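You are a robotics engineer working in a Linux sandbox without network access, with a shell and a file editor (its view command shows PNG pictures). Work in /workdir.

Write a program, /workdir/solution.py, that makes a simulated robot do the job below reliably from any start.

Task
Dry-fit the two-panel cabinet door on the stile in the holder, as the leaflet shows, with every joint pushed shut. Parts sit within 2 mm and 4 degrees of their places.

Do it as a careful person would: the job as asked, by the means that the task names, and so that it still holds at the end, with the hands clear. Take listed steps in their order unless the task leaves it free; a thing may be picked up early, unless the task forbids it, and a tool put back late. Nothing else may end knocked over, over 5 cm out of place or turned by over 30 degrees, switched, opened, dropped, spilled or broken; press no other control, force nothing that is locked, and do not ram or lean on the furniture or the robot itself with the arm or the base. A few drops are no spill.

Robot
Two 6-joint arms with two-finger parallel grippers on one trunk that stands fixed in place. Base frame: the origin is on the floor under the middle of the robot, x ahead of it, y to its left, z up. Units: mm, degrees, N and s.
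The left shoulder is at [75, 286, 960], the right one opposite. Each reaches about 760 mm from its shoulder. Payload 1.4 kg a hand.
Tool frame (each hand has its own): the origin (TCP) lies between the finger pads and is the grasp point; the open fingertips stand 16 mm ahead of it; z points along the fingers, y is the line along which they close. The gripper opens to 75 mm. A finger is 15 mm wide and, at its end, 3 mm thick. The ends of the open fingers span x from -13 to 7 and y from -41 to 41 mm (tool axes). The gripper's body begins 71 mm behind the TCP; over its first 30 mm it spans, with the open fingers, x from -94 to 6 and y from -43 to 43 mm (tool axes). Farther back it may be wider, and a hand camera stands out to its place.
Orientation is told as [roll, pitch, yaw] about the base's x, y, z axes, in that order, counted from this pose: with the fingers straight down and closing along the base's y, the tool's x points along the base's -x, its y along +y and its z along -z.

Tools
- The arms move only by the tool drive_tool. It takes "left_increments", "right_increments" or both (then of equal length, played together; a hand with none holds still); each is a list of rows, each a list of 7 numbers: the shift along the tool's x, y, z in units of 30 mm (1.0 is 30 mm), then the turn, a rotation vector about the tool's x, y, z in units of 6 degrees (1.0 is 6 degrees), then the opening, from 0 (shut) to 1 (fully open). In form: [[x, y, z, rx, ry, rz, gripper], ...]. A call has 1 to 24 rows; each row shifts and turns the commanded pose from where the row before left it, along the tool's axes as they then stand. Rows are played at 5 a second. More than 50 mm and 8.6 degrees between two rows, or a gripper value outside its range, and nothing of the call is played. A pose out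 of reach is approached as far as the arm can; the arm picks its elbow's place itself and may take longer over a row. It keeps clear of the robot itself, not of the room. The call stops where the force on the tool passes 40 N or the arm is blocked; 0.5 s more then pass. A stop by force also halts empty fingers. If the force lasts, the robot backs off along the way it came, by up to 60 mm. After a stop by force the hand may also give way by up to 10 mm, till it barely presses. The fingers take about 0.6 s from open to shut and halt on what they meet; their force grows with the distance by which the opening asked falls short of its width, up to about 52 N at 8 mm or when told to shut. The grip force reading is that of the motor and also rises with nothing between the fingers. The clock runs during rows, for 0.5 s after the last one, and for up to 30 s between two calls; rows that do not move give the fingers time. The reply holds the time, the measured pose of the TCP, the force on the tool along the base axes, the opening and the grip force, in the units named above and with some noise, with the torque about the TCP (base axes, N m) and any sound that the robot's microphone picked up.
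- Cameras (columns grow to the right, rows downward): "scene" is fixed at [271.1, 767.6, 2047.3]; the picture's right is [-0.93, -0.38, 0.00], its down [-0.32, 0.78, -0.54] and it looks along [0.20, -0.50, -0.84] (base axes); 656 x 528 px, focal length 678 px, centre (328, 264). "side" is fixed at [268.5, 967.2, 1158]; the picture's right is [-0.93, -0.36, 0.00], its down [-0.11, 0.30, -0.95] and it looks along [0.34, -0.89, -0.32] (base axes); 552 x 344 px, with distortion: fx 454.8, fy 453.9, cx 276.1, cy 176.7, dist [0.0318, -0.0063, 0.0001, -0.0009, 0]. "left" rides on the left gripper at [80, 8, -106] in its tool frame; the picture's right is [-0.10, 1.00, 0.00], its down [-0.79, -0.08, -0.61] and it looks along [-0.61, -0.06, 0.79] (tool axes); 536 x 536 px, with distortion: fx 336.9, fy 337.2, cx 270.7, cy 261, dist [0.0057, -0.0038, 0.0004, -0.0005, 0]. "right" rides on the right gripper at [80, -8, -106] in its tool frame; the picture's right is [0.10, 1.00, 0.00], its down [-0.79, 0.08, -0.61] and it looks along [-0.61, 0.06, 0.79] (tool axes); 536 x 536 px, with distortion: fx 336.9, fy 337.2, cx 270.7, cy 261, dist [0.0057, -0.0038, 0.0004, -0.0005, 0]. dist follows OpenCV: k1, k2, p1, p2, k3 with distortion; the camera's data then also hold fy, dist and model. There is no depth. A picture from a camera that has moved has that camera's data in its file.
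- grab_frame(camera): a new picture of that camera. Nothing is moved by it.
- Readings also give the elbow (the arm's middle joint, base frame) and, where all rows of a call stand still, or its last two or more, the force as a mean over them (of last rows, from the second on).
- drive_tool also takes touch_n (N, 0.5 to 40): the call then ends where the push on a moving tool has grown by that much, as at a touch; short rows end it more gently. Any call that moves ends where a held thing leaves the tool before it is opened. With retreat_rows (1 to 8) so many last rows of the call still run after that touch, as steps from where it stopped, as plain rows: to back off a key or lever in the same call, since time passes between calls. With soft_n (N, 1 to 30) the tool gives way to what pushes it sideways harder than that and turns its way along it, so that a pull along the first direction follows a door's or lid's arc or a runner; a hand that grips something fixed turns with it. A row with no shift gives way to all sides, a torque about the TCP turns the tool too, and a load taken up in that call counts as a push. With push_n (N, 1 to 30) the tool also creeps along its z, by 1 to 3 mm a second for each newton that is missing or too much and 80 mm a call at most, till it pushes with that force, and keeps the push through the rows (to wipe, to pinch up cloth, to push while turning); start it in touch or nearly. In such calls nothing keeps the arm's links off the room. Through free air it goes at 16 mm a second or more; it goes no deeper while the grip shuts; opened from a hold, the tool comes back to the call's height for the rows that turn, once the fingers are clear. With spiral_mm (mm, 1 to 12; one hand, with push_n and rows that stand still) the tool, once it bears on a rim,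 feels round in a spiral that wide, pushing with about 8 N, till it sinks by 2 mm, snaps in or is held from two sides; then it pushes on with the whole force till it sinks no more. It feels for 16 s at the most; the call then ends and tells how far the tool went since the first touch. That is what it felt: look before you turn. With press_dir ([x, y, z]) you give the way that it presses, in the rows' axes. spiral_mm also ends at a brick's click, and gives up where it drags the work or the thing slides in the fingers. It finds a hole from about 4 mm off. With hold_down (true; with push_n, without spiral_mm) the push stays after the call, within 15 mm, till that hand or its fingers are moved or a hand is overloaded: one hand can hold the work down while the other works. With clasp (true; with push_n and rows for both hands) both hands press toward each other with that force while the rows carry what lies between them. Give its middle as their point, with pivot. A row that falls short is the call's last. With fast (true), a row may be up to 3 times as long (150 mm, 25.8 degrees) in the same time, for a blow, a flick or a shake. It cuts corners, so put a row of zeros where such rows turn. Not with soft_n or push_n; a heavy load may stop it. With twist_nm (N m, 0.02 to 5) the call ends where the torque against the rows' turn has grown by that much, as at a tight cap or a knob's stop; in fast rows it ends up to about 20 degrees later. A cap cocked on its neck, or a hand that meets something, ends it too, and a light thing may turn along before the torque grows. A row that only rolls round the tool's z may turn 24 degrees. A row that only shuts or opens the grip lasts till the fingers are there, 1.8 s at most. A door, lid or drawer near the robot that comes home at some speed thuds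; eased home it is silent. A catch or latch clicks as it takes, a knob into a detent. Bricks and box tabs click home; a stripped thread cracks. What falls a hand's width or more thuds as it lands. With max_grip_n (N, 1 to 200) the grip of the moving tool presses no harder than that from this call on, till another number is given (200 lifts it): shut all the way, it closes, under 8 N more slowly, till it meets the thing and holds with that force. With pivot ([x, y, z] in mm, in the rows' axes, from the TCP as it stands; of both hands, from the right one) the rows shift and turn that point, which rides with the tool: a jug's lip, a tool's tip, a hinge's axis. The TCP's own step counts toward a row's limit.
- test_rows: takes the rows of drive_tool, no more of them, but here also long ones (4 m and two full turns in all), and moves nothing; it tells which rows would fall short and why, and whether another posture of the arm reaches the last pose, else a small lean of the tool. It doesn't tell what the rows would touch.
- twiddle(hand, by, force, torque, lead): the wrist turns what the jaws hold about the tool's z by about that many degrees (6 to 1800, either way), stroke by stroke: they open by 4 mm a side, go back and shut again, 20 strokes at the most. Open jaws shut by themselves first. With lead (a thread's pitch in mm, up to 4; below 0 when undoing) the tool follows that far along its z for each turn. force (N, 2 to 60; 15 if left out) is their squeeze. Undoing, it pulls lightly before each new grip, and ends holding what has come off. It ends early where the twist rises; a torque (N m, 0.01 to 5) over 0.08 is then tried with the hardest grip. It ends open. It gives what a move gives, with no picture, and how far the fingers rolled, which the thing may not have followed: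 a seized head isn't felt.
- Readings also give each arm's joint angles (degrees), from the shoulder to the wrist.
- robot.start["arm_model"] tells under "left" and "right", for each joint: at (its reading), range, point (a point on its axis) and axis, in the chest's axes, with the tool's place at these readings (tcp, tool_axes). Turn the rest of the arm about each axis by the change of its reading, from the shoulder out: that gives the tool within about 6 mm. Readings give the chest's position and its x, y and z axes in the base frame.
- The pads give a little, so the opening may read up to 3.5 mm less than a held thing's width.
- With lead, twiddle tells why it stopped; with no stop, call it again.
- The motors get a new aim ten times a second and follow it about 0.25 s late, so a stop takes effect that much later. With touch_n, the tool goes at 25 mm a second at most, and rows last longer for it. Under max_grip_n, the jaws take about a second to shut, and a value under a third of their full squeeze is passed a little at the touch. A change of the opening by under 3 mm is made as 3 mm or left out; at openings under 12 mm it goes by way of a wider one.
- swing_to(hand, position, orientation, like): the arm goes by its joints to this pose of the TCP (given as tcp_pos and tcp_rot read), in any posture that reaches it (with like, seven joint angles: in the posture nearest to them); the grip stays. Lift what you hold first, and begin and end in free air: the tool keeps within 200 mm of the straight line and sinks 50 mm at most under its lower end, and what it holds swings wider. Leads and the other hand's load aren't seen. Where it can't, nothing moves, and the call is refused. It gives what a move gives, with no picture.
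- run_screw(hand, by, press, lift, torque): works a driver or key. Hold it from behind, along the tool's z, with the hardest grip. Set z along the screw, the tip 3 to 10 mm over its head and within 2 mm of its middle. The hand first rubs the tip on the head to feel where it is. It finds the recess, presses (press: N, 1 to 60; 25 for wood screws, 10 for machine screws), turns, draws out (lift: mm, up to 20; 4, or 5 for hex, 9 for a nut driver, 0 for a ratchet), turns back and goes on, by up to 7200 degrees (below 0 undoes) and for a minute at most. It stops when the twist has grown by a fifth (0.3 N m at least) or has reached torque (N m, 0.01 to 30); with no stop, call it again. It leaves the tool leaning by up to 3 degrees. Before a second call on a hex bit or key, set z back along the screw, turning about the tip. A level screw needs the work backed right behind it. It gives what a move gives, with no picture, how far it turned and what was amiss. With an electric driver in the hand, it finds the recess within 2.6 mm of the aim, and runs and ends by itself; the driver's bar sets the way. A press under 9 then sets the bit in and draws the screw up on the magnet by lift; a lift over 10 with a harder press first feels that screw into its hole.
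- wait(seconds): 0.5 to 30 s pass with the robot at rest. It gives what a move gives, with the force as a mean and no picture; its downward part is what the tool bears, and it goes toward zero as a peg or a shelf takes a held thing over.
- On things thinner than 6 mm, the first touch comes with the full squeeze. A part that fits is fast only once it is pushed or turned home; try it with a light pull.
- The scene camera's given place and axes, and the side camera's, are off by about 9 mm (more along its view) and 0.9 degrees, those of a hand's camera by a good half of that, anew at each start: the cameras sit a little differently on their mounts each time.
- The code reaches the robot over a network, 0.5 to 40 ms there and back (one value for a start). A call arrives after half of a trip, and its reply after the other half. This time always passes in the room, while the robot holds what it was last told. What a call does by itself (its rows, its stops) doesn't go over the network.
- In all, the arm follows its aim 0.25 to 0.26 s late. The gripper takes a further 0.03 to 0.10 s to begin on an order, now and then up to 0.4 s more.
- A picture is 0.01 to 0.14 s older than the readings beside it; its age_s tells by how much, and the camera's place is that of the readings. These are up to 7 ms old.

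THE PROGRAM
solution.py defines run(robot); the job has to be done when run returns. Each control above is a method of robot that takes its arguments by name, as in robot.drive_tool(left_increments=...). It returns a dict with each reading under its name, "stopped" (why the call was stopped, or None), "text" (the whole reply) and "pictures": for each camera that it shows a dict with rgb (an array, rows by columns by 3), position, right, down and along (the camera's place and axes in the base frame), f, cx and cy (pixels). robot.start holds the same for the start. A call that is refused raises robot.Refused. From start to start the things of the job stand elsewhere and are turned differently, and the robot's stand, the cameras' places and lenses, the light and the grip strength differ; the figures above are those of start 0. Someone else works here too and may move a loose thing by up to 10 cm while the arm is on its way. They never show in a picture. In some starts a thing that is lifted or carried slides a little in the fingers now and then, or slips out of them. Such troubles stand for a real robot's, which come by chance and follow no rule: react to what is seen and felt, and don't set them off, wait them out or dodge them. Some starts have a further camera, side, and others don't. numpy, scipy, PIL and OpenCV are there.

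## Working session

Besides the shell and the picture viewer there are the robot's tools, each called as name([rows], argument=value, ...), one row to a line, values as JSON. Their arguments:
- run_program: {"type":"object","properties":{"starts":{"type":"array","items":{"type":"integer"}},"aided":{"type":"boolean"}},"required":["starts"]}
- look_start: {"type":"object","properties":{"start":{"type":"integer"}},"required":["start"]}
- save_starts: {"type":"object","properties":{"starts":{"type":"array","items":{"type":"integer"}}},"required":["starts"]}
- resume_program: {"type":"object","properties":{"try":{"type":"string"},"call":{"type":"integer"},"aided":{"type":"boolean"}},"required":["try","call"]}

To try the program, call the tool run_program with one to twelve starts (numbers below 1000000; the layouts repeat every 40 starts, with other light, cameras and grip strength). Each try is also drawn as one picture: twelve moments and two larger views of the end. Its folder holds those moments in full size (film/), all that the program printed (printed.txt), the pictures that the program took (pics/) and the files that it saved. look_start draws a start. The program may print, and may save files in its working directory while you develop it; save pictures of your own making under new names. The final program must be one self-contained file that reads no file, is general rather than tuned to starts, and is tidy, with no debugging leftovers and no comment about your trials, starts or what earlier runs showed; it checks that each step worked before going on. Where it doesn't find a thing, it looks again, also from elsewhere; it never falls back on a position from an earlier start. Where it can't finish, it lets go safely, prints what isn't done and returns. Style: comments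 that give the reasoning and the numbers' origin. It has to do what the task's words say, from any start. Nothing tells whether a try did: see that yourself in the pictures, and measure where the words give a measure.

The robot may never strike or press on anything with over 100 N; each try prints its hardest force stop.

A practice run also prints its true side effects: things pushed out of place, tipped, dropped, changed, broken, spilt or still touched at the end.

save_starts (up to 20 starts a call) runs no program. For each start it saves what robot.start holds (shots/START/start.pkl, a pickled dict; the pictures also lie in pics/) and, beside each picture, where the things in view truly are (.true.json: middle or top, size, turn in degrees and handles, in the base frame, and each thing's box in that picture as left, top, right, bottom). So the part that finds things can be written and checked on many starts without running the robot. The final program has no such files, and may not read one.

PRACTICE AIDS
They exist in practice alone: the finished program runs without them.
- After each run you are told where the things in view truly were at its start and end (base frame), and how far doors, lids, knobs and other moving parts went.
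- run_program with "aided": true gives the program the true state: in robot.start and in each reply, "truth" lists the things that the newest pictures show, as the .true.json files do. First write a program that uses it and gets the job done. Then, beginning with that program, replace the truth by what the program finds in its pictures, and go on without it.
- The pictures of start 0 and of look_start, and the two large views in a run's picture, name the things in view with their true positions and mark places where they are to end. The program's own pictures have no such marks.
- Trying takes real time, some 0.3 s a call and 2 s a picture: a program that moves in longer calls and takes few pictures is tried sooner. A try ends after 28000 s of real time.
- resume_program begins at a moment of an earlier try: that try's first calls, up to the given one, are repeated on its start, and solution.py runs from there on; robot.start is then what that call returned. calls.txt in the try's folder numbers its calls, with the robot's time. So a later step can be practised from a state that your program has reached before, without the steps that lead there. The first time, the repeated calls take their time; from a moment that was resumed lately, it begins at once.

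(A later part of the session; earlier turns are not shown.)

```bash
cd /workdir; cat src/e_arm.py src/f_parts.py
```

```text
# ---------------------------------------------------------------------------
# One arm: where it truly is, and how to make its soft joints go where they should
# ---------------------------------------------------------------------------

# The joints act like springs to their aims (N m a degree) and trail them by their friction
# (degrees); both follow from the torques and lags that the readings show.
STIFFNESS = np.array([80, 80, 80, 10, 10, 10]) * DEG
FRICTION = np.array([0.15, 0.42, 0.12, 0.1, 0.15, 0.15])
# Weights that the motors do not allow for may hang at these points: the link, then x, y and z.
BURDENS = np.array([(1, 0, 0, 200), (2, -60, 0, 200), (3, 0, 0, 74), (6, 0, 0, 0), (6, -90, 0, -100),
                    (6, 50, 40, -100), (6, 50, -40, -100)])
# How far the readings may be off: six joint zeros, the shoulder's pose, the tool's pose.
DOUBT = np.array([1.5, 1.5, 1.5, 4, 2, 2, 25, 22, 10, 1, 1, 1.2, 1.5, 1.5, 1.5, 0.6, 0.6, 0.6])
WOBBLE = np.array([1.0, 1.0, 1.0, 0.25, 0.25, 0.25])     # what that model leaves unexplained
LONGEST_LEAD = 215.0                    # with its aim 240 mm ahead, the arm counts as blocked


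class Setback(Exception):
    """A step went wrong in a way that a fresh look and another attempt may mend."""


class NoWay(Setback):
    """A move could not be planned; nothing has moved."""


class Arm:
    def __init__(self, robot, name):
        self.robot, self.name, self.side = robot, name, 1 if name == "left" else -1
        self.mount = camera_mount(self.side)
        self.error, self.doubt, self.sightings = np.zeros(18), np.diag(DOUBT), []
        self.local = np.eye(4)          # what the newest picture adds to the model
        # Why the joints lag: the burdens (N), each joint's friction and the rest (degrees).
        self.causes = np.concatenate([np.zeros(7), FRICTION, np.zeros(6)])
        self.cause_doubt = np.diag(np.concatenate([np.full(7, 1.5), FRICTION / 2, np.full(6, 0.15)]) ** 2)
        self.opening, self.squeeze = OPEN, 200
        self.held = self.grasp = None   # the part in the jaws, and the tool's pose in its frame
        self.gripped = 0.0              # the part's width between the jaws
        self.failures = 0               # setbacks with the present grasp
        self.adrift = True              # whether the robot may aim elsewhere than `aim`
        self.other = None
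        self.read(robot.start)
        self.aim = self.q

    def read(self, reply):
        def get(key):
            return np.array(reply[f"{self.name}_{key}"], float)

        roll, pitch, yaw = get("tcp_rot")
        joints = np.delete(get("joint angles"), 2)
        # The pose is told more finely than the angles, but is ambiguous near a stretched arm.
        fine, _ = inverse(self.side, pose(rz(yaw) @ ry(pitch) @ rx(roll) @ DOWN, get("tcp_pos")))
        self.q = fine if np.abs(fine - joints).max() < 0.5 else joints
        self.width, self.force = float(get("grip_width")), get("wrist_force")
        self.carry()

    def slipped(self):
        return self.held and self.width < self.gripped - 4.5

    def carry(self):
        if self.held:
            self.held.T = self.tool() @ inv(self.grasp)

    # -- where the arm is

    def model(self, q, error):
        return (exp6(error[..., 6:12]) @ forward(self.side, q + error[..., :6])
                @ exp6(error[..., 12:]))

    def tool(self, q=None):
        return self.local @ self.model(self.q if q is None else q, self.error)

    def solve(self, T):
        """The readings at which the tool is truly at T, and the leeway (mm) left to the limits."""
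        T = inv(self.local @ exp6(self.error[6:12])) @ T @ inv(exp6(self.error[12:]))
        q, stretch = inverse(self.side, T)
        q = q - self.error[:6]
        return q, np.minimum(stretch, 2 * np.minimum(q - LOW, HIGH - q).min(-1))

    def balls(self, q=None, opening=None):
        q = self.q if q is None else q
        base = self.local @ exp6(self.error[6:12])
        frames = links(self.side, q + self.error[:6])
        rest = np.stack([apply(base @ frames[int(n)], p) for n, *p, _ in LINK_BALLS], -2)
        hand = hand_centres(self.tool(q), self.width if opening is None else opening)
        return np.concatenate([hand, rest], -2)

    def laden(self, q, opening):
        """The balls of the arm and of what it holds, and their radii."""
        if not self.held:
            return self.balls(q, opening), ARM_RADII
        kind = self.held.kind
        return (np.vstack([self.balls(q, opening), apply(self.tool(q) @ inv(self.grasp), kind.balls)]),
                np.concatenate([ARM_RADII, kind.radii]))

    def screen(self):
        return Body("hand", hand_shape(round(self.width)), self.tool())

    def camera_doubt(self):
        """The spread of the camera's pose, in its own frame."""
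        camera = self.model(self.q, self.error) @ self.mount
        moved = self.model(self.q, self.error + 0.01 * self.doubt.T) @ self.mount
        spread = log6(inv(camera) @ moved).T / 0.01
        return np.linalg.cholesky(spread @ spread.T + np.diag(WOBBLE ** 2))

    def learn(self, camera, covariance):
        """Refits the model to all sightings of the camera's true pose, this one included."""
        weight = np.linalg.inv(np.linalg.cholesky(covariance + np.diag(WOBBLE ** 2)))
        self.sightings = self.sightings[:8] + self.sightings[8:][-50:] + [(self.q, camera, weight)]
        q, seen, weights = map(np.array, zip(*self.sightings))

        def misses(error):
            off = log6(inv(self.model(q, error[..., None, :]) @ self.mount) @ seen)
            return (weights @ off[..., None])[..., 0]

        for _ in range(3):
            miss = misses(self.error)
            J = ((misses(self.error + np.diag(0.01 * DOUBT)) - miss) / 0.01).reshape(18, -1).T
            trust = np.repeat(1 / (1 + (miss ** 2).sum(1) / 30), 6)[:, None]
            H = J.T @ (trust * J) + np.eye(18)
            step = np.linalg.solve(H, (trust * J).T @ miss.ravel() + self.error / DOUBT)
            self.error = self.error - DOUBT * step
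        self.doubt = DOUBT[:, None] * np.linalg.cholesky(np.linalg.inv(H))

    def fix(self, camera):
        self.local = camera @ inv(self.model(self.q, self.error) @ self.mount)

    # -- moving

    def play(self, aims, **options):
        """Sends the joints' aims as rows. After a stop the robot aims at where it stands."""
        aims = np.vstack([self.aim, aims])
        poses = forward(self.side, aims)
        steps = log6(inv(poses[:-1]) @ poses[1:])
        pieces = np.maximum(norm(steps[:, :3]) / 48, norm(steps[:, 3:]) / 8.2).astype(int) + 1
        aims = np.vstack([np.linspace(a, b, n + 1)[1:] for a, b, n in zip(aims, aims[1:], pieces)])
        poses = forward(self.side, np.vstack([self.aim, aims[:24]]))
        steps = log6(inv(poses[:-1]) @ poses[1:]) / (30, 30, 30, 6, 6, 6)
        rows = np.column_stack([steps, np.full(len(steps), self.opening / OPEN)])
        try:
            reply = self.robot.drive_tool(**{f"{self.name}_increments": rows.tolist()}, **options)
        except self.robot.Refused as refusal:
            raise Setback(f"the {self.name} arm refused to move: {refusal}") from None
        self.aim = aims[:24][-1]
        self.read(reply)
        self.other.read(reply)
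        if reply["stopped"]:
            self.aim, self.adrift = self.q, False
            raise Setback(f"the {self.name} arm was stopped: {reply['stopped']}")
        self.adrift |= "out of reach" in reply["text"]
        if len(aims) > 24:
            self.play(aims[24:], **options)

    def anchor(self):
        """Rows only tell steps, so the robot is told in full the pose that it aims at."""
        T = forward(self.side, self.q)
        with warnings.catch_warnings():
            warnings.simplefilter("ignore")
            angles = Rotation.from_matrix(T[:3, :3] @ DOWN).as_euler("xyz", degrees=True)
        with contextlib.suppress(self.robot.Refused):
            reply = self.robot.swing_to(hand=self.name, position=T[:3, 3].tolist(),
                                        orientation=angles.tolist())
            self.aim, self.adrift = self.q, False
            self.read(reply)

    def glide(self, aims, speed=30.0, rest=1):
        """Through the given aims at up to `speed` mm a row, starting and ending gently."""
        aims = np.vstack([self.aim, np.clip(aims, LOWEST, HIGHEST)])
        fine = np.vstack([np.linspace(a, b, 8, endpoint=False) for a, b in zip(aims, aims[1:])]
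                         + [aims[-1]])
        poses = forward(self.side, fine)
        steps = log6(inv(poses[:-1]) @ poses[1:])
        length = np.maximum(norm(steps[:, :3]), 5 * norm(steps[:, 3:])) / speed
        way = np.concatenate([[0], np.cumsum(length + 1e-9)])
        count = int(np.ceil(way[-1] + min(2.0, way[-1])))
        pace = np.minimum(np.minimum(np.arange(count), np.arange(count)[::-1]) + 1, 3)
        marks = np.cumsum(pace) / pace.sum() * way[-1]
        rows = np.column_stack([np.interp(marks, way, column) for column in fine.T])
        self.play(np.vstack([rows] + [rows[-1]] * rest))

    def lead(self, q, force, point=PINCH):
        """How far the aims must be ahead of the joints to exert a force at a point of the tool."""
        q = q + self.error[:6]
        return torques(self.side, q, apply(forward(self.side, q), point), force) / STIFFNESS

    def lags(self, q, travel):
        """What each cause adds to the joints' lag, when they have just travelled to q."""
        frames = np.array(links(self.side, q))[BURDENS[:, 0]]
        points = apply(frames, BURDENS[:, None, 1:])[:, 0]
        sags = torques(self.side, q, points, Z) * (np.arange(6) <= BURDENS[:, :1]) / STIFFNESS
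        return np.hstack([sags.T, np.diag(np.tanh(travel / 0.15)), np.eye(6)])

    def aim_for(self, q, travel=np.zeros(6)):
        """The aims at which the joints come to rest at q, in free air."""
        load = self.lead(q, Z * self.held.kind.weight, inv(self.grasp)[:3, 3]) if self.held else 0
        return q + self.lags(q, travel) @ self.causes + load

    def learn_lag(self, q, travel):
        """A Kalman step on what the joints have fallen short of q; wild misses count little."""
        H, miss = self.lags(q, travel), q - self.q
        P = self.cause_doubt + np.diag([0] * 13 + [0.03 ** 2] * 6)
        # The robot's own solution for the joints is a millimetre or so off, more than that when
        # it is put in degrees of a stretched arm.
        slack = inverse(self.side, pose(EYE, 1.5 * EYE) @ forward(self.side, q))[0] - q
        S = H @ P @ H.T + np.diag((0.7 * FRICTION) ** 2) + slack.T @ slack
        gain = P @ H.T @ np.linalg.inv(S) / (1 + miss @ np.linalg.solve(S, miss) / 40)
        self.causes, self.cause_doubt = self.causes + gain @ miss, P - gain @ H @ P

    def give(self, q):
        """How many mm the aim has to go down for each newton of a push, in a stack of postures."""
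        ahead = self.tool(q[..., None, :] + np.eye(6))[..., 2, 3] - self.tool(q)[..., None, 2, 3]
        return (ahead ** 2 / DEG / 1000 / STIFFNESS).sum(-1)

    def through(self, path, speed=30.0, free=False, force=0 * Z, point=PINCH):
        """Takes the joints through a path of readings, bearing with a force on what they meet.

        If the path ends in `free` air, it teaches how the joints lag.
        """
        travels = np.diff([self.q, *path], axis=0)
        self.glide([self.aim_for(q, travel) + self.lead(q, force, point)
                    for q, travel in zip(path, travels)], speed)
        if free and self.adrift:
            self.anchor()
            self.glide([self.aim_for(path[-1])])
        elif free:
            log_lag(self, path[-1], travels[-1])
            self.learn_lag(path[-1], travels[-1])

    def straight(self, T):
        """The readings along a straight line from here to T."""
        start = self.tool()
        way = log6(inv(start) @ T)
        count = int(max(norm(way[:3]) / 12, norm(way[3:]) / 4)) + 1
        path, leeway = self.solve(start @ exp6(np.linspace(0, way, count + 1)[1:]))
        if leeway.min() < -3:
            raise NoWay(f"the {self.name} arm does not reach")
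        return list(path)

    def move(self, T, speed=12.0, **options):
        self.through(self.straight(T), speed, **options)

    def settle(self, T, within=1.2, tries=4, points=(PINCH,)):
        """Moves to T and nudges until some points of the tool are there: the joints stick and slip."""
        self.move(T, free=True)
        goal, _ = self.solve(T)
        for attempt in range(tries):
            miss = norm((apply(self.tool(), points) - apply(T, points)) * (1, 1, 0.5)).max()
            if miss < within:
                break
            if miss > 6: say('FAR', attempt, self.name, log6(inv(T) @ self.tool()), goal - self.q, self.force)
            if miss > 8 and attempt > 1:
                raise Setback(f"something holds the {self.name} arm back")
            nudge = exp6(0.8 * log6(inv(self.tool()) @ T))
            before = self.q
            self.glide([inverse(self.side, forward(self.side, self.aim) @ nudge)[0]])
            log_lag(self, goal, self.q - before, 'nudge')

    def shove(self, travel, force, point=PINCH, aside=0 * Z, sway=1.0):
        """Pushes down through a point of the tool, on something that may give by `travel`.

        The push swings round the vertical, as the joints' friction would else cant the part;
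        `sway` scales that swing across the door.
        """
        q, _ = self.solve(shift(z=-np.linspace(0, travel, 24)) @ self.tool())
        give = self.give(q[-1])
        force = min(force, LONGEST_LEAD / give)
        ramp = int(force * give / 40) + 1
        down = np.interp(range(24), (-1, ramp, 22 - ramp, 22), (0, force, force, 2))
        swing = np.interp(range(24), (ramp - 1, 20 - ramp, 22 - ramp), (0, 1, 0))[:, None]
        circle = rz(65 * np.arange(24))[..., 0] * (sway, 1, 0)
        forces = swing * (min(force / 3, 2 + force / 12) * circle + aside) - np.outer(down, Z)
        with contextlib.suppress(Setback):
            self.play(np.clip(q + self.aim_for(q[-1]) - q[-1] + self.lead(q[-1], forces, point),
                              LOWEST, HIGHEST))
        self.relax(-Z, point)

    def relax(self, force=0 * Z, point=PINCH):
        self.glide([self.aim_for(self.q) + self.lead(self.q, force, point)])

    def jaws(self, opening, squeeze=200):
        self.opening, options = float(np.clip(opening, 0, OPEN)), {}
        if squeeze != self.squeeze:
            self.squeeze = options["max_grip_n"] = squeeze
        self.play([self.aim] * 3, **options)


# ---------------------------------------------------------------------------
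# The parts: how they can be gripped, and where they go
# ---------------------------------------------------------------------------

HALF_TURNS = [pose(R) for R in (EYE, rz(180), rx(180), ry(180))]
TWIST = HALF_TURNS[3]                   # takes the groove of a stile or end rail to its other side


def grips(closing, points, approaches, beyond, cost=0.0):
    """Tool poses that close along a part's axis, with the tips `beyond` mm past a point."""
    return [(pose(np.column_stack([np.cross(y, z), y, z]), p + (beyond - 16) * z), closing, cost)
            for p in np.array(points, float) for z in approaches
            for y in (EYE[closing], -EYE[closing])]


def fan(middle, axis, angles):
    return turn(axis, np.array(angles)) @ middle


class Kind:
    """`flips` leave the part the same; the grasps are given once and repeated for every flip."""

    def __init__(self, shape, weight, flips, grasps, lift=32, leans=(0,)):
        self.shape, self.weight, self.flips = shape, weight, np.array(flips)
        self.lift, self.leans, self.lopsided = lift, leans, len(flips) < 4
        radius = shape.half[1]
        x, z = grid(*[np.linspace(radius - h, h - radius, int(np.ceil(h / 9)) + 1)
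                      for h in shape.half[::2]])
        self.balls, self.radii = np.column_stack([x, 0 * x, z]), np.full(len(x), radius)
        rows = {tuple((flip @ T).round(1).ravel() + 0.0): (flip @ T, 2 * shape.half[axis], cost)
                for flip in HALF_TURNS for T, axis, cost in grasps}
        T, width, cost = map(np.array, zip(*rows.values()))
        palm = hand_centres(T, width)[:, ~FINGER_BALLS]
        free = box_gaps(palm, HAND_BALLS[~FINGER_BALLS, 3], np.eye(4), shape.half).min(1) > 5
        self.grasps = Grasps(T[free], width[free], cost[free], self.way_out(T[free]))

    def way_out(self, grasps):
        """How far a hand has to draw back from a grasp till even shut fingers are 12 mm clear."""
        steps = np.arange(24, 130, 6)
        fingers = hand_centres(grasps[..., None, :, :] @ shift(z=-steps), 0)[..., FINGER_BALLS, :]
        gaps = box_gaps(fingers, HAND_BALLS[FINGER_BALLS, 3], np.eye(4), self.shape.half).min(-1)
        return steps[(gaps > 12).argmax(-1)]

    def flip_between(self, a, b, within):
        """The flip that turns pose a into pose b, to within so many degrees, or None."""
        return next((flip for flip in self.flips if norm(log6(inv(a @ flip) @ b)[3:]) < within), None)


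class Grasps:
    def __init__(self, T, width, cost, back):
        self.T, self.width, self.cost, self.back = T, width, cost, back
        self.approach = np.maximum(back, 42)    # from this far back the part is looked at

    def __getitem__(self, index):
        return Grasps(self.T[index], self.width[index], self.cost[index], self.back[index])


def rail_grasps():
    """Across the width the fingers cross the grooves; along them they could slip in."""
    return (grips(0, [(0, 0, z) for z in (0, 22, 44)], fan(Y, 0, range(-60, 61, 15)), 5)
            + grips(1, [(0, 0, z) for z in (0, 25, 50)], fan(-Z, 1, range(0, 151, 30)), 3, 0.1))


# Weights are those of pine, beech and plywood of these sizes.
TENON_KIND = Kind(TENON, 0.04, HALF_TURNS,
                  grips(0, [(0, 0, 10.5)], fan(-Z, 0, (0, 20, 35, 45, 52, 60, 70, 80, 90)), 6.5)
                  + grips(0, [(0, 0, 10.5)], fan(-Z, 0, (60, 75, 90, 105, 120)), 1.0, 1.0)
                  + grips(1, [(0, 0, 10.5)], fan(-Z, 1, (0, 25, 50, 75)), 4.5, 0.2))
NARROW_KIND = Kind(NARROW_RAIL, 0.5, HALF_TURNS[::2], rail_grasps())
WIDE_KIND = Kind(WIDE_RAIL, 0.6, HALF_TURNS, rail_grasps())
STILE_KIND = Kind(STILE, 1.5, HALF_TURNS[:2], [
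    grasp for x in (0, 32, 60) for grasp in
    grips(1, [(x, 0, 8)], fan(-Z, 1, range(-60, 61, 15)), 2, x / 150)
    + (grips(2, [(x, 0, 0)], fan(Y, 2, range(-45, 46, 15)), 5, x / 150) if x else [])],
    45, (0, 10, 20, 30, 40))
PANEL_KIND = Kind(PANEL, 0.6, HALF_TURNS,
                  grips(1, [(x, 0, 60) for x in (0, 24, 48)], fan(-Z, 1, range(-60, 61, 20)), 3)
                  + grips(1, [(x, 0, z) for x in (48.5, 25) for z in (0, 30, 58)],
                          fan(-X, 1, (-60, -40, -20, -8, 0, 8, 20, 40, 60)), 3), 40)


class Part(Body):
    shape = property(lambda self: self.kind.shape)      # a closer look may change a rail's kind

    def __init__(self, name, kind, T=np.eye(4), carrier=None):
        self.name, self.kind, self.T, self.carrier, self.examined = name, kind, T, carrier, False
        self.jammed = False             # in its seat, so that it has to come out again
        self.home = carrier and (carrier, inv(carrier.T) @ T)       # its place in its tray


def upward(T):
    """The pose, turned over about its x axis if need be so that its z axis points up."""
    return T if T[2, 2] > 0 else T @ HALF_TURNS[2]


class Seat:
    """A part's place on its base. It goes in straight down, and meets its mates `entry` mm above.

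    Each of its `ways` is an angle by which the part may lean toward the robot (where the arm
    does not reach otherwise), a height at which the hand lets go, and the cost of that. `joints`
    are the places along it where it is a push fit, and `pushes` the forces that the grip passes
    on. A part for a long, blunt slot comes in tilted by `wedge` degrees, one edge first. The seat
    sways with its `rails`, which can lean by 7 degrees and swivel by 4 on their tenons.
    """

    def __init__(self, name, kind, base, offset, entry, ways, joints=(), pushes=(), wedge=0,
                 rails=()):
        self.name, self.kind, self.base, self.offset = name, kind, base, offset
        self.entry, self.ways, self.joints = entry, ways, joints
        self.pushes, self.wedge, self.rails = pushes, wedge, rails
        self.part = None

    @property
    def upright(self):
        return (self.base.part if isinstance(self.base, Seat) else self.base).T @ self.offset

    @property
    def T(self):
        if not self.rails:
            return self.upright
        ideal, actual, weights = [], [], np.tile((5, 5, 1), len(self.rails))
        for rail in self.rails:
            groove = 19 * np.sign((inv(rail.offset) @ self.offset)[0, 3]) * (self.kind is PANEL_KIND)
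            points = np.array([(-6, 0, 65), (6, 0, 65), (0, 0, -65)]) + groove * X
            ideal += [*apply(rail.upright, points)]
            actual += [*apply(rail.part.T, points) - rail.gaps(rail.part.T) * Z]
        a, b = (np.average(points, 0, weights) for points in (ideal, actual))
        R = Rotation.align_vectors(actual - b, ideal - a, weights)[0].as_matrix()
        return pose(R, b - R @ a) @ self.upright

    def flip(self, part):
        """How a part that is at least started into this seat is turned in it, or else None."""
        misses = self.misses(part.T)
        if part.kind is self.kind and not part.jammed and np.abs(misses[:, :2]).max() < 4 and (
                -4 < misses[:, 2].max() < self.entry - 1):
            return self.kind.flip_between(self.T, part.T, 12)

    def snap(self, T):
        """The pose nearest to T that the seat allows: only height and a little tilt are free."""
        place, half = self.T, self.kind.shape.half
        if self.gaps(T).max() < 0.5:
            return place
        # The play is about half a millimetre at the mouth; a long part tilts by its joints' gaps.
        off = log6(inv(place) @ T)
        loose = 0.6 / max(self.entry - abs(off[2]), 8) / DEG
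        tilt = np.clip(off[3:5], -loose, loose)
        tilt[1] = off[4] if half[0] > 50 else tilt[1]
        foot = Z * (8 - half[2]) * np.sign(place[2, 2])
        return place @ shift(z=off[2]) @ about(foot, rx(tilt[0]) @ ry(tilt[1]))

    def gaps(self, T):
        """How far each joint stands open."""
        ends = self.kind.shape.half[0] * np.array([-1, 1])
        return np.interp(self.joints or [0], ends, self.misses(T)[:, 2])

    def misses(self, T):
        """How far each end of the lower edge of a part at T is off: along, across and up."""
        half = self.kind.shape.half
        off = inv(upward(self.T)) @ T
        ends = np.array([(s * half[0], 0, -half[2]) for s in (-1, 1)])
        return apply(off, ends * np.sign(np.diag(off)[:3])) - ends


def seats(holder):
    """The leaflet's six steps. A tenon goes in by half its length; the grooves are 8.6 mm deep."""
    def tenons(name, z, rails):
        return [Seat(f"{name} {place} tenon", TENON_KIND, stile, shift(x, 0, z), 19.5,
                     [(0, 0, 0), (0, 6, 0.8)], [0], (14, 22), rails=rails[i:i + 1])
                for i, (place, x) in enumerate(places)]

    places = list(zip(("left", "middle", "right"), MORTISES))
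    stile = Seat("lower stile", STILE_KIND, holder, np.eye(4), 30, pushes=(4, 4, 5), wedge=8,
                 ways=[(0, 0, 0)] + [(lean, 24, 0.3 + (lean / 12) ** 2)
                                     for lean in (4, 8, 12, 15, 19, 24, 30)])
    rails = [Seat(f"{place} rail", NARROW_KIND if x else WIDE_KIND, stile,
                  pose(rz(180 * (x > 0)), (x, 0, 87.5)), 19.5, [(0, 0, 0)], [0], (16, 26, 34))
             for place, x in places]
    # From 40 mm deep in its grooves a panel slides on by its own weight. Where the arm reaches it
    # only leaning far, it is set into their mouth and stood up from there.
    ways = ([(lean, hold, hold / 150 + lean ** 2 / 60) for lean in (0, 3, 6) for hold in (20, 50, 80, 100)]
            + [(lean, 133, 1.3 + lean / 20) for lean in (6, 10, 14, 18, 23)])
    panels = [Seat(f"{place} panel", PANEL_KIND, stile, shift(x, 0, 86), 138.6, ways, rails=rails[i:i + 2])
              for i, (place, x) in enumerate(zip(("left", "right"), BAYS))]
    # The panel farther to the side goes first, as the hand's camera then hangs into the other bay.
    panels.sort(key=lambda seat: -abs(apply(holder.T, seat.offset[:3, 3])[1]))
    top = Seat("upper stile", STILE_KIND, stile, pose(rx(180), (0, 0, 175)), 19.5,
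               [(0, 0, 0), (0, 9, 0.2), (0, 14, 0.5)], MORTISES, (16,), rails=rails)
    return [stile, *tenons("lower", 22.5, []), *rails, *panels, *tenons("upper", 152.5, rails), top]
```

```bash
cd /workdir; cat src/a_geometry.py src/c_vision.py; cat dev/sim.py dev/hook.py
```

```text
import contextlib
import copy
import functools
import itertools
import warnings

import cv2
import numpy as np
from scipy.optimize import least_squares
from scipy.sparse.csgraph import dijkstra
from scipy.spatial import ConvexHull
from scipy.spatial.transform import Rotation

# ---------------------------------------------------------------------------
# Poses: 4 x 4 matrices, millimetres and degrees
# ---------------------------------------------------------------------------

DEG = np.pi / 180
EYE = np.eye(3)
X, Y, Z = EYE
inv = np.linalg.inv
DOWN = np.diag([-1.0, 1.0, -1.0])       # the tool's axes at roll = pitch = yaw = 0


def turn(axis, angle):
    """Rotation by an angle, or by an array of angles, about base axis 0, 1 or 2."""
    angle = np.asarray(angle, float) * DEG
    i, j = (axis + 1) % 3, (axis + 2) % 3
    R = np.zeros(angle.shape + (3, 3))
    R[..., axis, axis] = 1
    R[..., i, i] = R[..., j, j] = np.cos(angle)
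    R[..., j, i] = np.sin(angle)
    R[..., i, j] = -np.sin(angle)
    return R


def rx(angle):
    return turn(0, angle)


def ry(angle):
    return turn(1, angle)


def rz(angle):
    return turn(2, angle)


def pose(R=EYE, p=(0, 0, 0)):
    R, p = np.asarray(R, float), np.asarray(p, float)
    T = np.zeros(np.broadcast_shapes(R.shape[:-2], p.shape[:-1]) + (4, 4))
    T[..., :3, :3], T[..., :3, 3], T[..., 3, 3] = R, p, 1
    return T


def shift(x=0.0, y=0.0, z=0.0):
    return pose(EYE, np.stack(np.broadcast_arrays(x, y, z), -1))


def apply(T, points):
    """Points (n x 3, or a single one) carried by a pose or by a stack of poses."""
    points = np.asarray(points, float)
    if points.ndim == 1:
        return T[..., :3, :3] @ points + T[..., :3, 3]
    return points @ np.swapaxes(T[..., :3, :3], -1, -2) + T[..., None, :3, 3]


def exp6(v):
    """The pose for a shift v[:3] and a rotation vector v[3:]."""
    v = np.asarray(v, float)
    R = Rotation.from_rotvec(v[..., 3:].reshape(-1, 3), degrees=True).as_matrix()
    return pose(R.reshape(v.shape[:-1] + (3, 3)), v[..., :3])


def log6(T):
    turned = Rotation.from_matrix(T[..., :3, :3].reshape(-1, 3, 3)).as_rotvec(degrees=True)
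    return np.concatenate([T[..., :3, 3], turned.reshape(T.shape[:-2] + (3,))], -1)


def about(point, R):
    """The motion that turns the room by R about a point."""
    return pose(R, point - R @ point)


def norm(v):
    return np.linalg.norm(v, axis=-1)


def unit(v):
    return v / np.maximum(norm(v), 1e-9)[..., None]


def angle_between(a, b):
    return np.arccos(np.clip((unit(a) * unit(b)).sum(-1), -1, 1)) / DEG


def grid(*axes):
    """Every combination of the given values, one array for each axis."""
    return [a.ravel().astype(float) for a in np.meshgrid(*axes, indexing="ij")]


# ---------------------------------------------------------------------------
# Vision: the edges of known shapes are laid onto the edges in the pictures
# ---------------------------------------------------------------------------

class View:
    """One picture, with the best present estimate T of its camera's pose."""

    def __init__(self, picture):
        self.rgb = picture["rgb"]
        self.f = np.array([picture["f"], picture.get("fy", picture["f"])])
        self.centre = np.array([picture["cx"], picture["cy"]]) - 0.5
        self.dist = np.array(picture.get("dist", np.zeros(5)), float)
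        u, _, v = np.linalg.svd(np.array([picture[k] for k in ("right", "down", "along")]).T)
        self.T = pose(u @ v, picture["position"])
        self.screens = []               # parts of the robot that may stand in the way
        # Brightness and two colour differences: shaded wood is no brighter than the bench,
        # but warmer.
        r, g, b = cv2.split(cv2.GaussianBlur(self.rgb.astype(np.float32), (0, 0), 0.7))
        self.channels = cv2.merge([(r + g + b) / 3, r - b, (r + b) / 2 - g])
        self.slopes = [cv2.Sobel(self.channels, -1, *d, scale=1 / 8) for d in ((1, 0), (0, 1))]
        # In the shade all contrasts shrink with the brightness.
        self.gain = 180 / (30 + np.minimum(cv2.blur(self.channels[..., 0], (7, 7)), 170))

    def project(self, points):
        Q = (points - self.T[:3, 3]) @ self.T[:3, :3]
        depth = np.maximum(Q[..., 2], 1.0)
        x, y = Q[..., 0] / depth, Q[..., 1] / depth
        r = np.minimum(x * x + y * y, 2)
        k1, k2, p1, p2, _ = self.dist
        k = 1 + k1 * r + k2 * r * r
        return np.stack([x * k + 2 * p1 * x * y + p2 * (r + 2 * x * x),
                         y * k + 2 * p2 * x * y + p1 * (r + 2 * y * y)], -1) * self.f + self.centre

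    def shows(self, points, border=3):
        uv = self.project(points)
        size = np.array(self.rgb.shape[1::-1])
        ahead = (points - self.T[:3, 3]) @ self.T[:3, 2] > 25
        return ahead & ((uv > border) & (uv < size - 1 - border)).all(-1)


def first_hit(eye, points, bodies, grow=-0.15):
    """Where each ray from the eye first meets a body; 1 is the place of the ray's point."""
    first = np.full(len(points), np.inf)
    for body in bodies:
        back = inv(body.T)
        origin = apply(back, eye)
        rays = apply(back, points) - origin
        for planes in body.shape.planes:
            height = planes[:, :3] @ origin + planes[:, 3] - grow
            rate = rays @ planes[:, :3].T
            t = -height / np.where(np.abs(rate) < 1e-9, 1e-9, rate)
            enter = np.where(rate <= -1e-9, t, -np.inf).max(1)
            leave = np.where(rate > -1e-9, t, np.inf).min(1)
            first = np.where((enter < leave) & (enter > 0), np.minimum(first, enter), first)
    return first


class Edges:
    """The edge samples of one body that one view should show."""

    def __init__(self, view, body, scene):
        self.view, self.body = view, body
        shape, T, eye = body.shape, body.T, view.T[:3, 3]
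        sight = unit(apply(inv(T), eye) - shape.point)
        facing1, facing2 = (sight * shape.n1).sum(1), (sight * shape.n2).sum(1)
        rim = shape.into.any(1)
        P = apply(T, shape.point)
        keep = (np.maximum(facing1, facing2) > np.where(rim, 0.2, 0.02)) & view.shows(P)
        # An edge within the outline goes if it is blunt, or if a face beside it is seen edge on.
        blunt = ((shape.n1 * shape.n2).sum(1) > 0.39) & (norm(shape.n1 - shape.n2) > 0.1)
        least = np.minimum(facing1, facing2)
        keep &= (least <= 0) | ((least > 0.04) & ~blunt)
        index = np.flatnonzero(keep)
        solids = scene if body in scene else scene + [body]
        index = index[(first_hit(eye, P[index], solids) > 1)
                      & (first_hit(eye, P[index], view.screens, 0.8) > 1)]
        self.P, R = P[index], T[:3, :3]
        self.uv = view.project(self.P)
        along = view.project(self.P + shape.step[index] @ R.T) - self.uv
        self.normal = unit(along[:, ::-1] * [1, -1])
        self.rate = np.stack([((view.project(self.P + 0.1 * e) - self.uv) * self.normal).sum(1) * 10
                              for e in EYE], 1)
        # The normal is made to point off the wood: out of the outline, or into a hollow.
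        outward = np.where(rim[index, None], shape.into[index], (shape.n1 + shape.n2)[index]) @ R.T
        flip = np.where((self.rate * outward).sum(1) < 0, -1, 1)[:, None]
        self.normal, self.rate = self.normal * flip, self.rate * flip
        self.outline = outline = least[index] <= 0
        beside = self.P + unit(self.rate) * (2.5 / np.maximum(norm(self.rate), 0.1))[:, None]
        to_bench = (TABLE - eye[2]) / np.minimum(beside[:, 2] - eye[2], -1e-6)
        on_bench = (to_bench < 4) & np.isinf(first_hit(eye, beside, solids))
        self.darker_outside = rim[index] | (outline & on_bench & (shape.colour != "brown"))
        self.weight = np.minimum(norm(along) / 4, 1) * np.where(rim[index] | outline, 1.0, 0.6)

    def profiles(self, offsets):
        """Edge strength across each sample at the given offsets in pixels, and the gain there."""
        if not len(self.P):
            return np.zeros((2, 0, len(offsets)))
        where = (self.uv[:, None] + offsets[:, None] * self.normal[:, None]).astype(np.float32)
        gx, gy = [cv2.remap(g, where, None, cv2.INTER_LINEAR) for g in self.view.slopes]
        nx, ny = self.normal.T.astype(np.float32)[:, :, None, None]
        across = gx * nx + gy * ny
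        strength = norm(across)
        wrong = norm(gy * nx - gx * ny) > 0.5 * strength
        wrong |= self.darker_outside[:, None] & (across[..., 0] + across[..., 1] > 0)
        faint = 1.8 if self.body.shape.colour == "brown" else 1       # dark wood on a dark bench
        return np.array([np.where(wrong, 0.1 * strength, strength),
                         faint * cv2.remap(self.view.gain, where, None, cv2.INTER_NEAREST)])


class Freedom:
    """Views and bodies that may be off together: by spread @ x in a frame, with x ~ N(0, 1)."""

    def __init__(self, members, frame, spread, vital=True):
        spread = np.array(spread, float)
        self.members, self.frame = members, frame.copy()
        self.vital = vital              # a look is of no use unless it bears these members out
        self.spread = np.diag(spread)[:, spread > 0] if spread.ndim == 1 else spread
        self.x = np.zeros(self.spread.shape[1])

    def motion(self):
        return self.frame @ exp6(self.spread @ self.x) @ inv(self.frame)

    def jacobian(self, edges):
        sign = (edges.body in self.members) - (edges.view in self.members)
        R, origin = self.frame[:3, :3], self.frame[:3, 3]
        turning = np.cross(edges.P - origin, edges.rate) * DEG
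        return sign * np.hstack([edges.rate @ R, turning @ R]) @ self.spread


def on_bench(body, mm, degrees):
    return Freedom([body], pose(EYE, body.T[:3, 3]), [mm, mm, 0, 0, 0, degrees])


def in_space(member, mm, degrees):
    return Freedom([member], member.T, [mm] * 3 + [degrees] * 3)


class Fit:
    """Moves the members of the freedoms to where the edges of `bodies` match the views best."""

    STEP = 0.5                          # pixels between two samples of a profile
    CLUSTER = 0.2                       # neighbouring samples err together, so each counts less

    def __init__(self, views, bodies, scene, freedoms, reach=12):
        self.views, self.bodies, self.scene, self.freedoms = views, bodies, scene, freedoms
        self.origin = {m: m.T for f in freedoms for m in f.members}
        self.x = np.zeros(sum(len(f.x) for f in freedoms))
        self.rng = np.random.default_rng(0)
        while reach > 5:
            self.improve(reach, starts=40)
            reach = reach / 2.5
        self.improve(4)
        self.improve(2.5)

    def place(self, x):
        self.x, at = x, 0
        for member, T in self.origin.items():
            member.T = T
        for freedom in self.freedoms:
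            freedom.x = x[at:at + len(freedom.x)]
            at += len(freedom.x)
            motion = freedom.motion()
            for member in freedom.members:
                member.T = motion @ member.T

    def improve(self, reach, starts=1):
        """One linearised round: find the peaks across all edges, then the x that meets most."""
        self.edges = [Edges(v, b, self.scene) for v in self.views for b in self.bodies]
        offsets = np.arange(-int(reach) - 1, int(reach) + 1.01, self.STEP)
        profile, gain = np.concatenate([e.profiles(offsets) for e in self.edges], 1)
        weight = np.concatenate([e.weight for e in self.edges])
        size = len(self.x)
        self.matched, self.information, self.score = np.zeros(len(weight)), np.eye(size), 0.0
        if not len(weight):
            return
        J = np.vstack([np.hstack([f.jacobian(e) for f in self.freedoms] + [e.P[:, :0]])
                       for e in self.edges])
        peak_at, peak_trust = self.nearest_peaks(profile, gain, offsets)
        rows = np.arange(len(weight))

        def lookup(dx):
            moved = dx @ J.T
            column = np.clip((moved - offsets[0]) / self.STEP + 0.5, 0, len(offsets) - 1).astype(int)
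            return peak_at[rows, column] - moved, peak_trust[rows, column] * weight

        def merit(dx, width):
            miss, trust = lookup(dx)
            prior = ((self.x + dx) ** 2).sum(1) / 2
            return (trust / (1 + (miss / width) ** 2)).sum(1) - prior / 0.6

        dx, widths = np.zeros((1, size)), (1.2, 0.8, 0.6, 0.5)
        if starts > 1 and size:
            # Starting guesses follow the prior, cut down to what the profiles can tell.
            spread = np.eye(size) + J.T @ (J * weight[:, None]) / weight.sum() * 12 / reach ** 2
            dx = self.rng.normal(size=(1200, size)) @ np.linalg.cholesky(np.linalg.inv(spread)).T
            dx[0] = 0
            rank = merit(dx, 1 + reach / 12)
            rank[0] = np.inf
            dx = dx[np.argsort(-rank)[:starts]]
            widths = np.geomspace(1 + reach / 8, 0.7, 7)
        for width in widths:
            miss, trust = lookup(dx)
            w = trust / (1 + (miss / (1.5 * width)) ** 2) ** 2 * self.CLUSTER / width ** 2
            H = np.swapaxes(J * w[:, :, None], 1, 2) @ J + np.eye(size)
            dx = dx + np.linalg.solve(H, ((w * miss) @ J - self.x - dx)[..., None])[..., 0]
        merits = merit(dx, 0.9)
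        best = int(np.argmax(merits))
        miss, trust = lookup(dx[best:best + 1])
        self.matched = (trust / (1 + (miss / 1.2) ** 4))[0]
        self.information, self.score = H[best], merits[best]
        self.place(self.x + dx[best])

    def nearest_peaks(self, profile, gain, offsets):
        """For each offset the most attractive peak near it, and how far to trust that peak."""
        left, mid, right = profile[:, :-2], profile[:, 1:-1], profile[:, 2:]
        height = np.where((mid >= left) & (mid > right) & (mid > 2), mid * gain[:, 1:-1], 0)
        place = offsets[1:-1] + self.STEP / 2 * (left - right) / np.minimum(left - 2 * mid + right,
                                                                            -1e-6)
        # Wood grain gives slopes of up to about 5 levels a pixel, true edges mostly over 12.
        trust = np.minimum(height / 12, 1) ** 1.5 * np.sqrt(
            height / np.maximum(cv2.dilate(height, np.ones((1, 13))), 1e-6))
        order = np.argsort(-height, axis=1)[:, :min(2 + len(offsets) // 10, 10)]
        place, trust = (np.take_along_axis(a, order, 1)[:, None] for a in (place, trust))
        pick = (trust / (1.5 + np.abs(place - offsets[:, None]))).argmax(2)
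        return (np.take_along_axis(place[:, 0], pick, 1), np.take_along_axis(trust[:, 0], pick, 1))

    def support(self, bodies=None, view=None):
        """The share of the expected edge length that was found, and that length in samples."""
        found = expected = at = 0
        for e in self.edges:
            if (bodies is None or e.body in bodies) and view in (None, e.view):
                found += self.matched[at:at + len(e.weight)].sum()
                expected += e.weight.sum()
            at += len(e.weight)
        return found / max(expected, 1e-6), expected

    def evidence(self, bodies):
        """Edge found less edge missed, for telling rival poses of the bodies apart."""
        share, length = self.support(bodies)
        return (share - 0.4) * length

    def covariance(self, freedom):
        """Of the freedom's shift and turn, in its own frame."""
        at = sum(len(f.x) for f in self.freedoms[:self.freedoms.index(freedom)])
        part = slice(at, at + len(freedom.x))
        return freedom.spread @ np.linalg.inv(self.information)[part, part] @ freedom.spread.T
from core import *
HOLD=pickle.load(open('/workdir/dev/holders.pkl','rb'))
class Fake:
    def __init__(s,n): s.start=load(n)
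def world(cell,tr,h):
    """bodies from the truth"""
    cell.holder=Body('holder',HOLDER,pose(rz(-90),(h[0],h[1],774.5))); W=dict(stile=[],rail=[],tenon=[],panel=[])
    for t in tr:
        n=t['name']; c=np.array(t['centre'],float); R=rz(t['yaw'])
        if n=='door stile':
            if t['tilt']>45: R=R@rx(90 if np.sin(np.radians(t['yaw']))<0 else -90)
            else: c[2]+=.5
            W['stile'].append(Part('stile',STILE_KIND,pose(R,c)))
        elif 'rail' in n: W['rail'].append(Part(n,NARROW_KIND if 'narrow' in n else WIDE_KIND,pose(R@rx(90),c)))
        elif n=='beech tenon': W['tenon'].append(Part('tenon',TENON_KIND,pose(R,c)))
        elif n=='door panel': W['panel'].append(Part('panel',PANEL_KIND,pose(R,c)))
        elif n=='tenon block': W['block']=Body('block',BLOCK,pose(R,c))
    if len(W['panel'])==2: W['stand']=Body('stand',STAND,pose(W['panel'][0].T[:3,:3],np.r_[(W['panel'][0].T+W['panel'][1].T)[:2,3]/2,753]))
    cell.bodies=[cell.holder]+W['stile']+W['rail']+W['tenon']+W['panel']+[W[k] for k in('block','stand') if k in W]
    for p in W['tenon']: p.carrier=W.get('block')
    for p in W['panel']: p.carrier=W.get('stand')
    return W

def leaflet(cell,c,yaw):
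    sh=Shape().solid(np.array([(x,y,z) for x in(-210,210) for y,z in((-97,-133),(97,-133),(0,133))],float)).done()
    sh.boxes=[(np.array([0,0,z]),np.array([210,97*(133-z+22)/266,22])) for z in np.linspace(-111,111,6)]
    cell.bodies.append(Body('leaflet',sh,pose(rz(yaw),c)))

import core as _c
_named={id(v):k for k,v in vars(_c).items() if isinstance(v,(Shape,Kind))}
def dump(cell,path):
    class P(pickle.Pickler):
        def persistent_id(s,o): return 'robot' if o is cell.robot else _named.get(id(o))
    with open(path,'wb') as f: P(f).dump(cell)
def undump(path,robot=None):
    class U(pickle.Unpickler):
        def persistent_load(s,k): return robot if k=='robot' else getattr(_c,k)
    return U(open(path,'rb')).load()
"""development logging: overlays of every look, trace of every call"""
from sim import *
import core
LOG=open('trace.txt','w'); N=[0,0]
def say(*a): print(f'[{N[1]}]',*a,file=LOG,flush=True)
core.say=say
_look=Cell.look
def look(self,arms,freedoms=(),reach=12,views=None,least=SOFT,widths=(1,)):
    t=time.time(); before={b:b.T for b in self.bodies}
    fit=_look(self,arms,freedoms,reach,views,least,widths); N[0]+=1; freedoms=fit.freedoms[:len(freedoms)]
    ims=[]; at=0
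    for v in fit.views:
        im=cv2.resize(v.rgb[:,:,::-1],None,fx=3,fy=3,interpolation=cv2.INTER_CUBIC); c=[]
        for e in fit.edges:
            if e.view is not v: continue
            for u,m,w in zip(e.uv,fit.matched[at:],e.weight): cv2.circle(im,(int((u[0]+.5)*3),int((u[1]+.5)*3)),1,(0,255,0) if m>.45*w else (0,0,255),-1)
            at+=len(e.uv)
            if freedoms and e.body is freedoms[0].members[0] and len(e.uv): c=e.uv
        ims.append(cv2.resize(im,None,fx=1/3,fy=1/3,interpolation=cv2.INTER_AREA))
        x,y=np.clip((np.mean(c,0) if len(c) else v.centre)*3-268,0,np.array(im.shape[1::-1])-536).astype(int); ims.append(im[y:y+536,x:x+536])
    mosaic(ims,2,f'L{N[0]:03d}.jpg')
    say(f'look L{N[0]:03d}',[a.name for a in arms],fit.found,'sup %.2f/%d'%fit.support(),*['| %s %.2f/%d'%(f.members[0].name,*fit.support(f.members))+' '+str(f.spread@f.x) for f in freedoms],'cam %.1f/%.1f'%tuple(np.max([norm((f.spread@f.x).reshape(2,3)) for f in fit.freedoms[len(freedoms):]],0)),'%.1fs'%(time.time()-t))
    return fit
Cell.look=look
class Spy:
    def __init__(s,robot): s.r=robot; s.start=robot.start; s.Refused=robot.Refused; s.truth=None; s.last={}; s.seen={}
    def __getattr__(s,n):
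        def f(**k):
            r=getattr(s.r,n)(**k); N[1]+=1
            if n=='grab_frame' and k['camera'] in ('scene','side'):
                if k['camera'] not in s.last: pickle.dump(r['pictures'][k['camera']],open(k['camera']+'.pkl','wb'))
                s.last.update(r['pictures'])
            if r.get('truth'):
                s.truth=r['truth']
                for t in s.truth:
                    if t['name'] in ('tenon block','panel stand'):
                        p=np.r_[t['centre'],t['yaw']]; o=s.seen.setdefault(t['name'],p)
                        if norm(p-o)>2.5: say('MOVED',t['name'],p-o); s.seen[t['name']]=p
            extra=[l for l in r['text'].split('\n') if l and not l.startswith(('clock','left_','right_','chest','left joints','right joints','stops so far'))] if n!='grab_frame' else ''
            if extra: say(n,extra)
            return r
        return f
def true(cell,name):
    return [(t['centre'],t['yaw'],t['tilt']) for t in cell.robot.truth or [] if name in t['name']]
def show(views,bodies,scene):
    N[0]+=1; mosaic([draw(v,bodies,scene,2,col=(0,0,255)) for v in views],1,f'L{N[0]:03d}.jpg'); say(f'show L{N[0]:03d}')
core.show=show
_fv=core.fixed_view
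def fixed_view(cell,camera):
    v=_fv(cell,camera); return v
_survey=core.survey
def survey(cell):
    try: _survey(cell)
    finally:
        if cell.robot.last.get('scene'):
            v=View(cell.robot.last['scene']); v.T=cell.cameras['scene']; show([v],cell.bodies,cell.bodies)
core.survey=survey
_drive=core.drive_home
def drive_home(cell,seat):
    r=_drive(cell,seat)
    say('true',r,[t for t in true(cell,seat.part.name) if norm(np.array(t[0])-seat.T[:3,3])<45])
    return r
core.drive_home=drive_home
_complete=core.complete
def complete(cell,seat):
    dump(cell,f'state{N[1]:04d}.pkl'); _complete(cell,seat)
core.complete=complete
_regain=core.regain
def regain(cell):
    dump(cell,f'setback{N[1]:04d}.pkl'); _regain(cell)
core.regain=regain
def resume(robot,path):
    import traceback
    robot=Spy(robot); cell=undump(path,robot)
    for a in cell.arms: a.read(robot.start); a.anchor()
    try:
        for seat in cell.open_seats(): persist(cell,functools.partial(complete,cell,seat))
        persist(cell,functools.partial(finish,cell))
    except Exception: say(traceback.format_exc()[-1500:]); print('EXC')
    print('calls',N[1])
def go(robot):
    import traceback
    core.print=lambda *a: (say('PRINT',*a), print(*a) if 'setback' not in a[0] else 0)
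    t=time.time()
    try: core.run(Spy(robot))
    except Exception: say(traceback.format_exc()[-1500:]); print('EXC')
    print('calls',N[1],'%.0fs'%(time.time()-t))
LAG=open('lag.txt','w')
def log_lag(arm,q,travel): print(arm.name,N[1],'miss',np.round(q-arm.q,2).tolist(),'lag',np.round(arm.aim-arm.q,2).tolist(),'mm %.1f'%norm((arm.tool(q)-arm.tool())[:3,3]),file=LAG,flush=True)
core.log_lag=log_lag
def log_lag(arm,q,travel,kind='move'):
    load=arm.lead(q, Z * arm.held.kind.weight, inv(arm.grasp)[:3, 3]) if arm.held else np.zeros(6)
    print(json.dumps([arm.name,N[1],kind]+[np.round(v,3).tolist() for v in (q,travel,arm.aim,arm.q,load)]),file=LAG,flush=True)
core.log_lag=log_lag
def stand_test(robot):
    import traceback, types
    robot=Spy(robot); cell=Cell(robot)
    core.print=lambda *a: say('PRINT',*a)
    def one():
        for count in range(4):
            if not (cell.left.held or cell.right.held):
                survey(cell)
                part=min([b for b in cell.bodies if b.shape is PANEL and b.carrier],key=lambda p:min(pick_cost(cell,p),9)+p.T[0,3]/200)
                say('pick cost',pick_cost(cell,part),true(cell,'stand'))
                if pick_cost(cell,part)>.3+.2*count:
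                    dump(cell,f'state{N[1]:04d}.pkl'); bring_round(cell,part.carrier); continue
                o=min([(*pick_options(cell,a,part),a) for a in cell.arms],key=lambda o:o[0].min()); i=o[0].argmin()
                take(cell,types.SimpleNamespace(arm=o[2],grasp=part.kind.grasps[i],lean=0),part)
            return put_down(cell,cell.left if cell.left.held else cell.right)
    try:
        for arm in cell.arms: arm.anchor()
        persist(cell,functools.partial(find_holder,cell),3); cell.missing+=kit()
        for k in range(2): say('===== panel',k); persist(cell,one,3)
        say('===== back'); dump(cell,f'state{N[1]:04d}.pkl'); persist(cell,functools.partial(put_back,cell),3)
        say('end',true(cell,'stand'))
    except Exception: say(traceback.format_exc()[-1500:]); print('EXC')
    print('calls',N[1])
```

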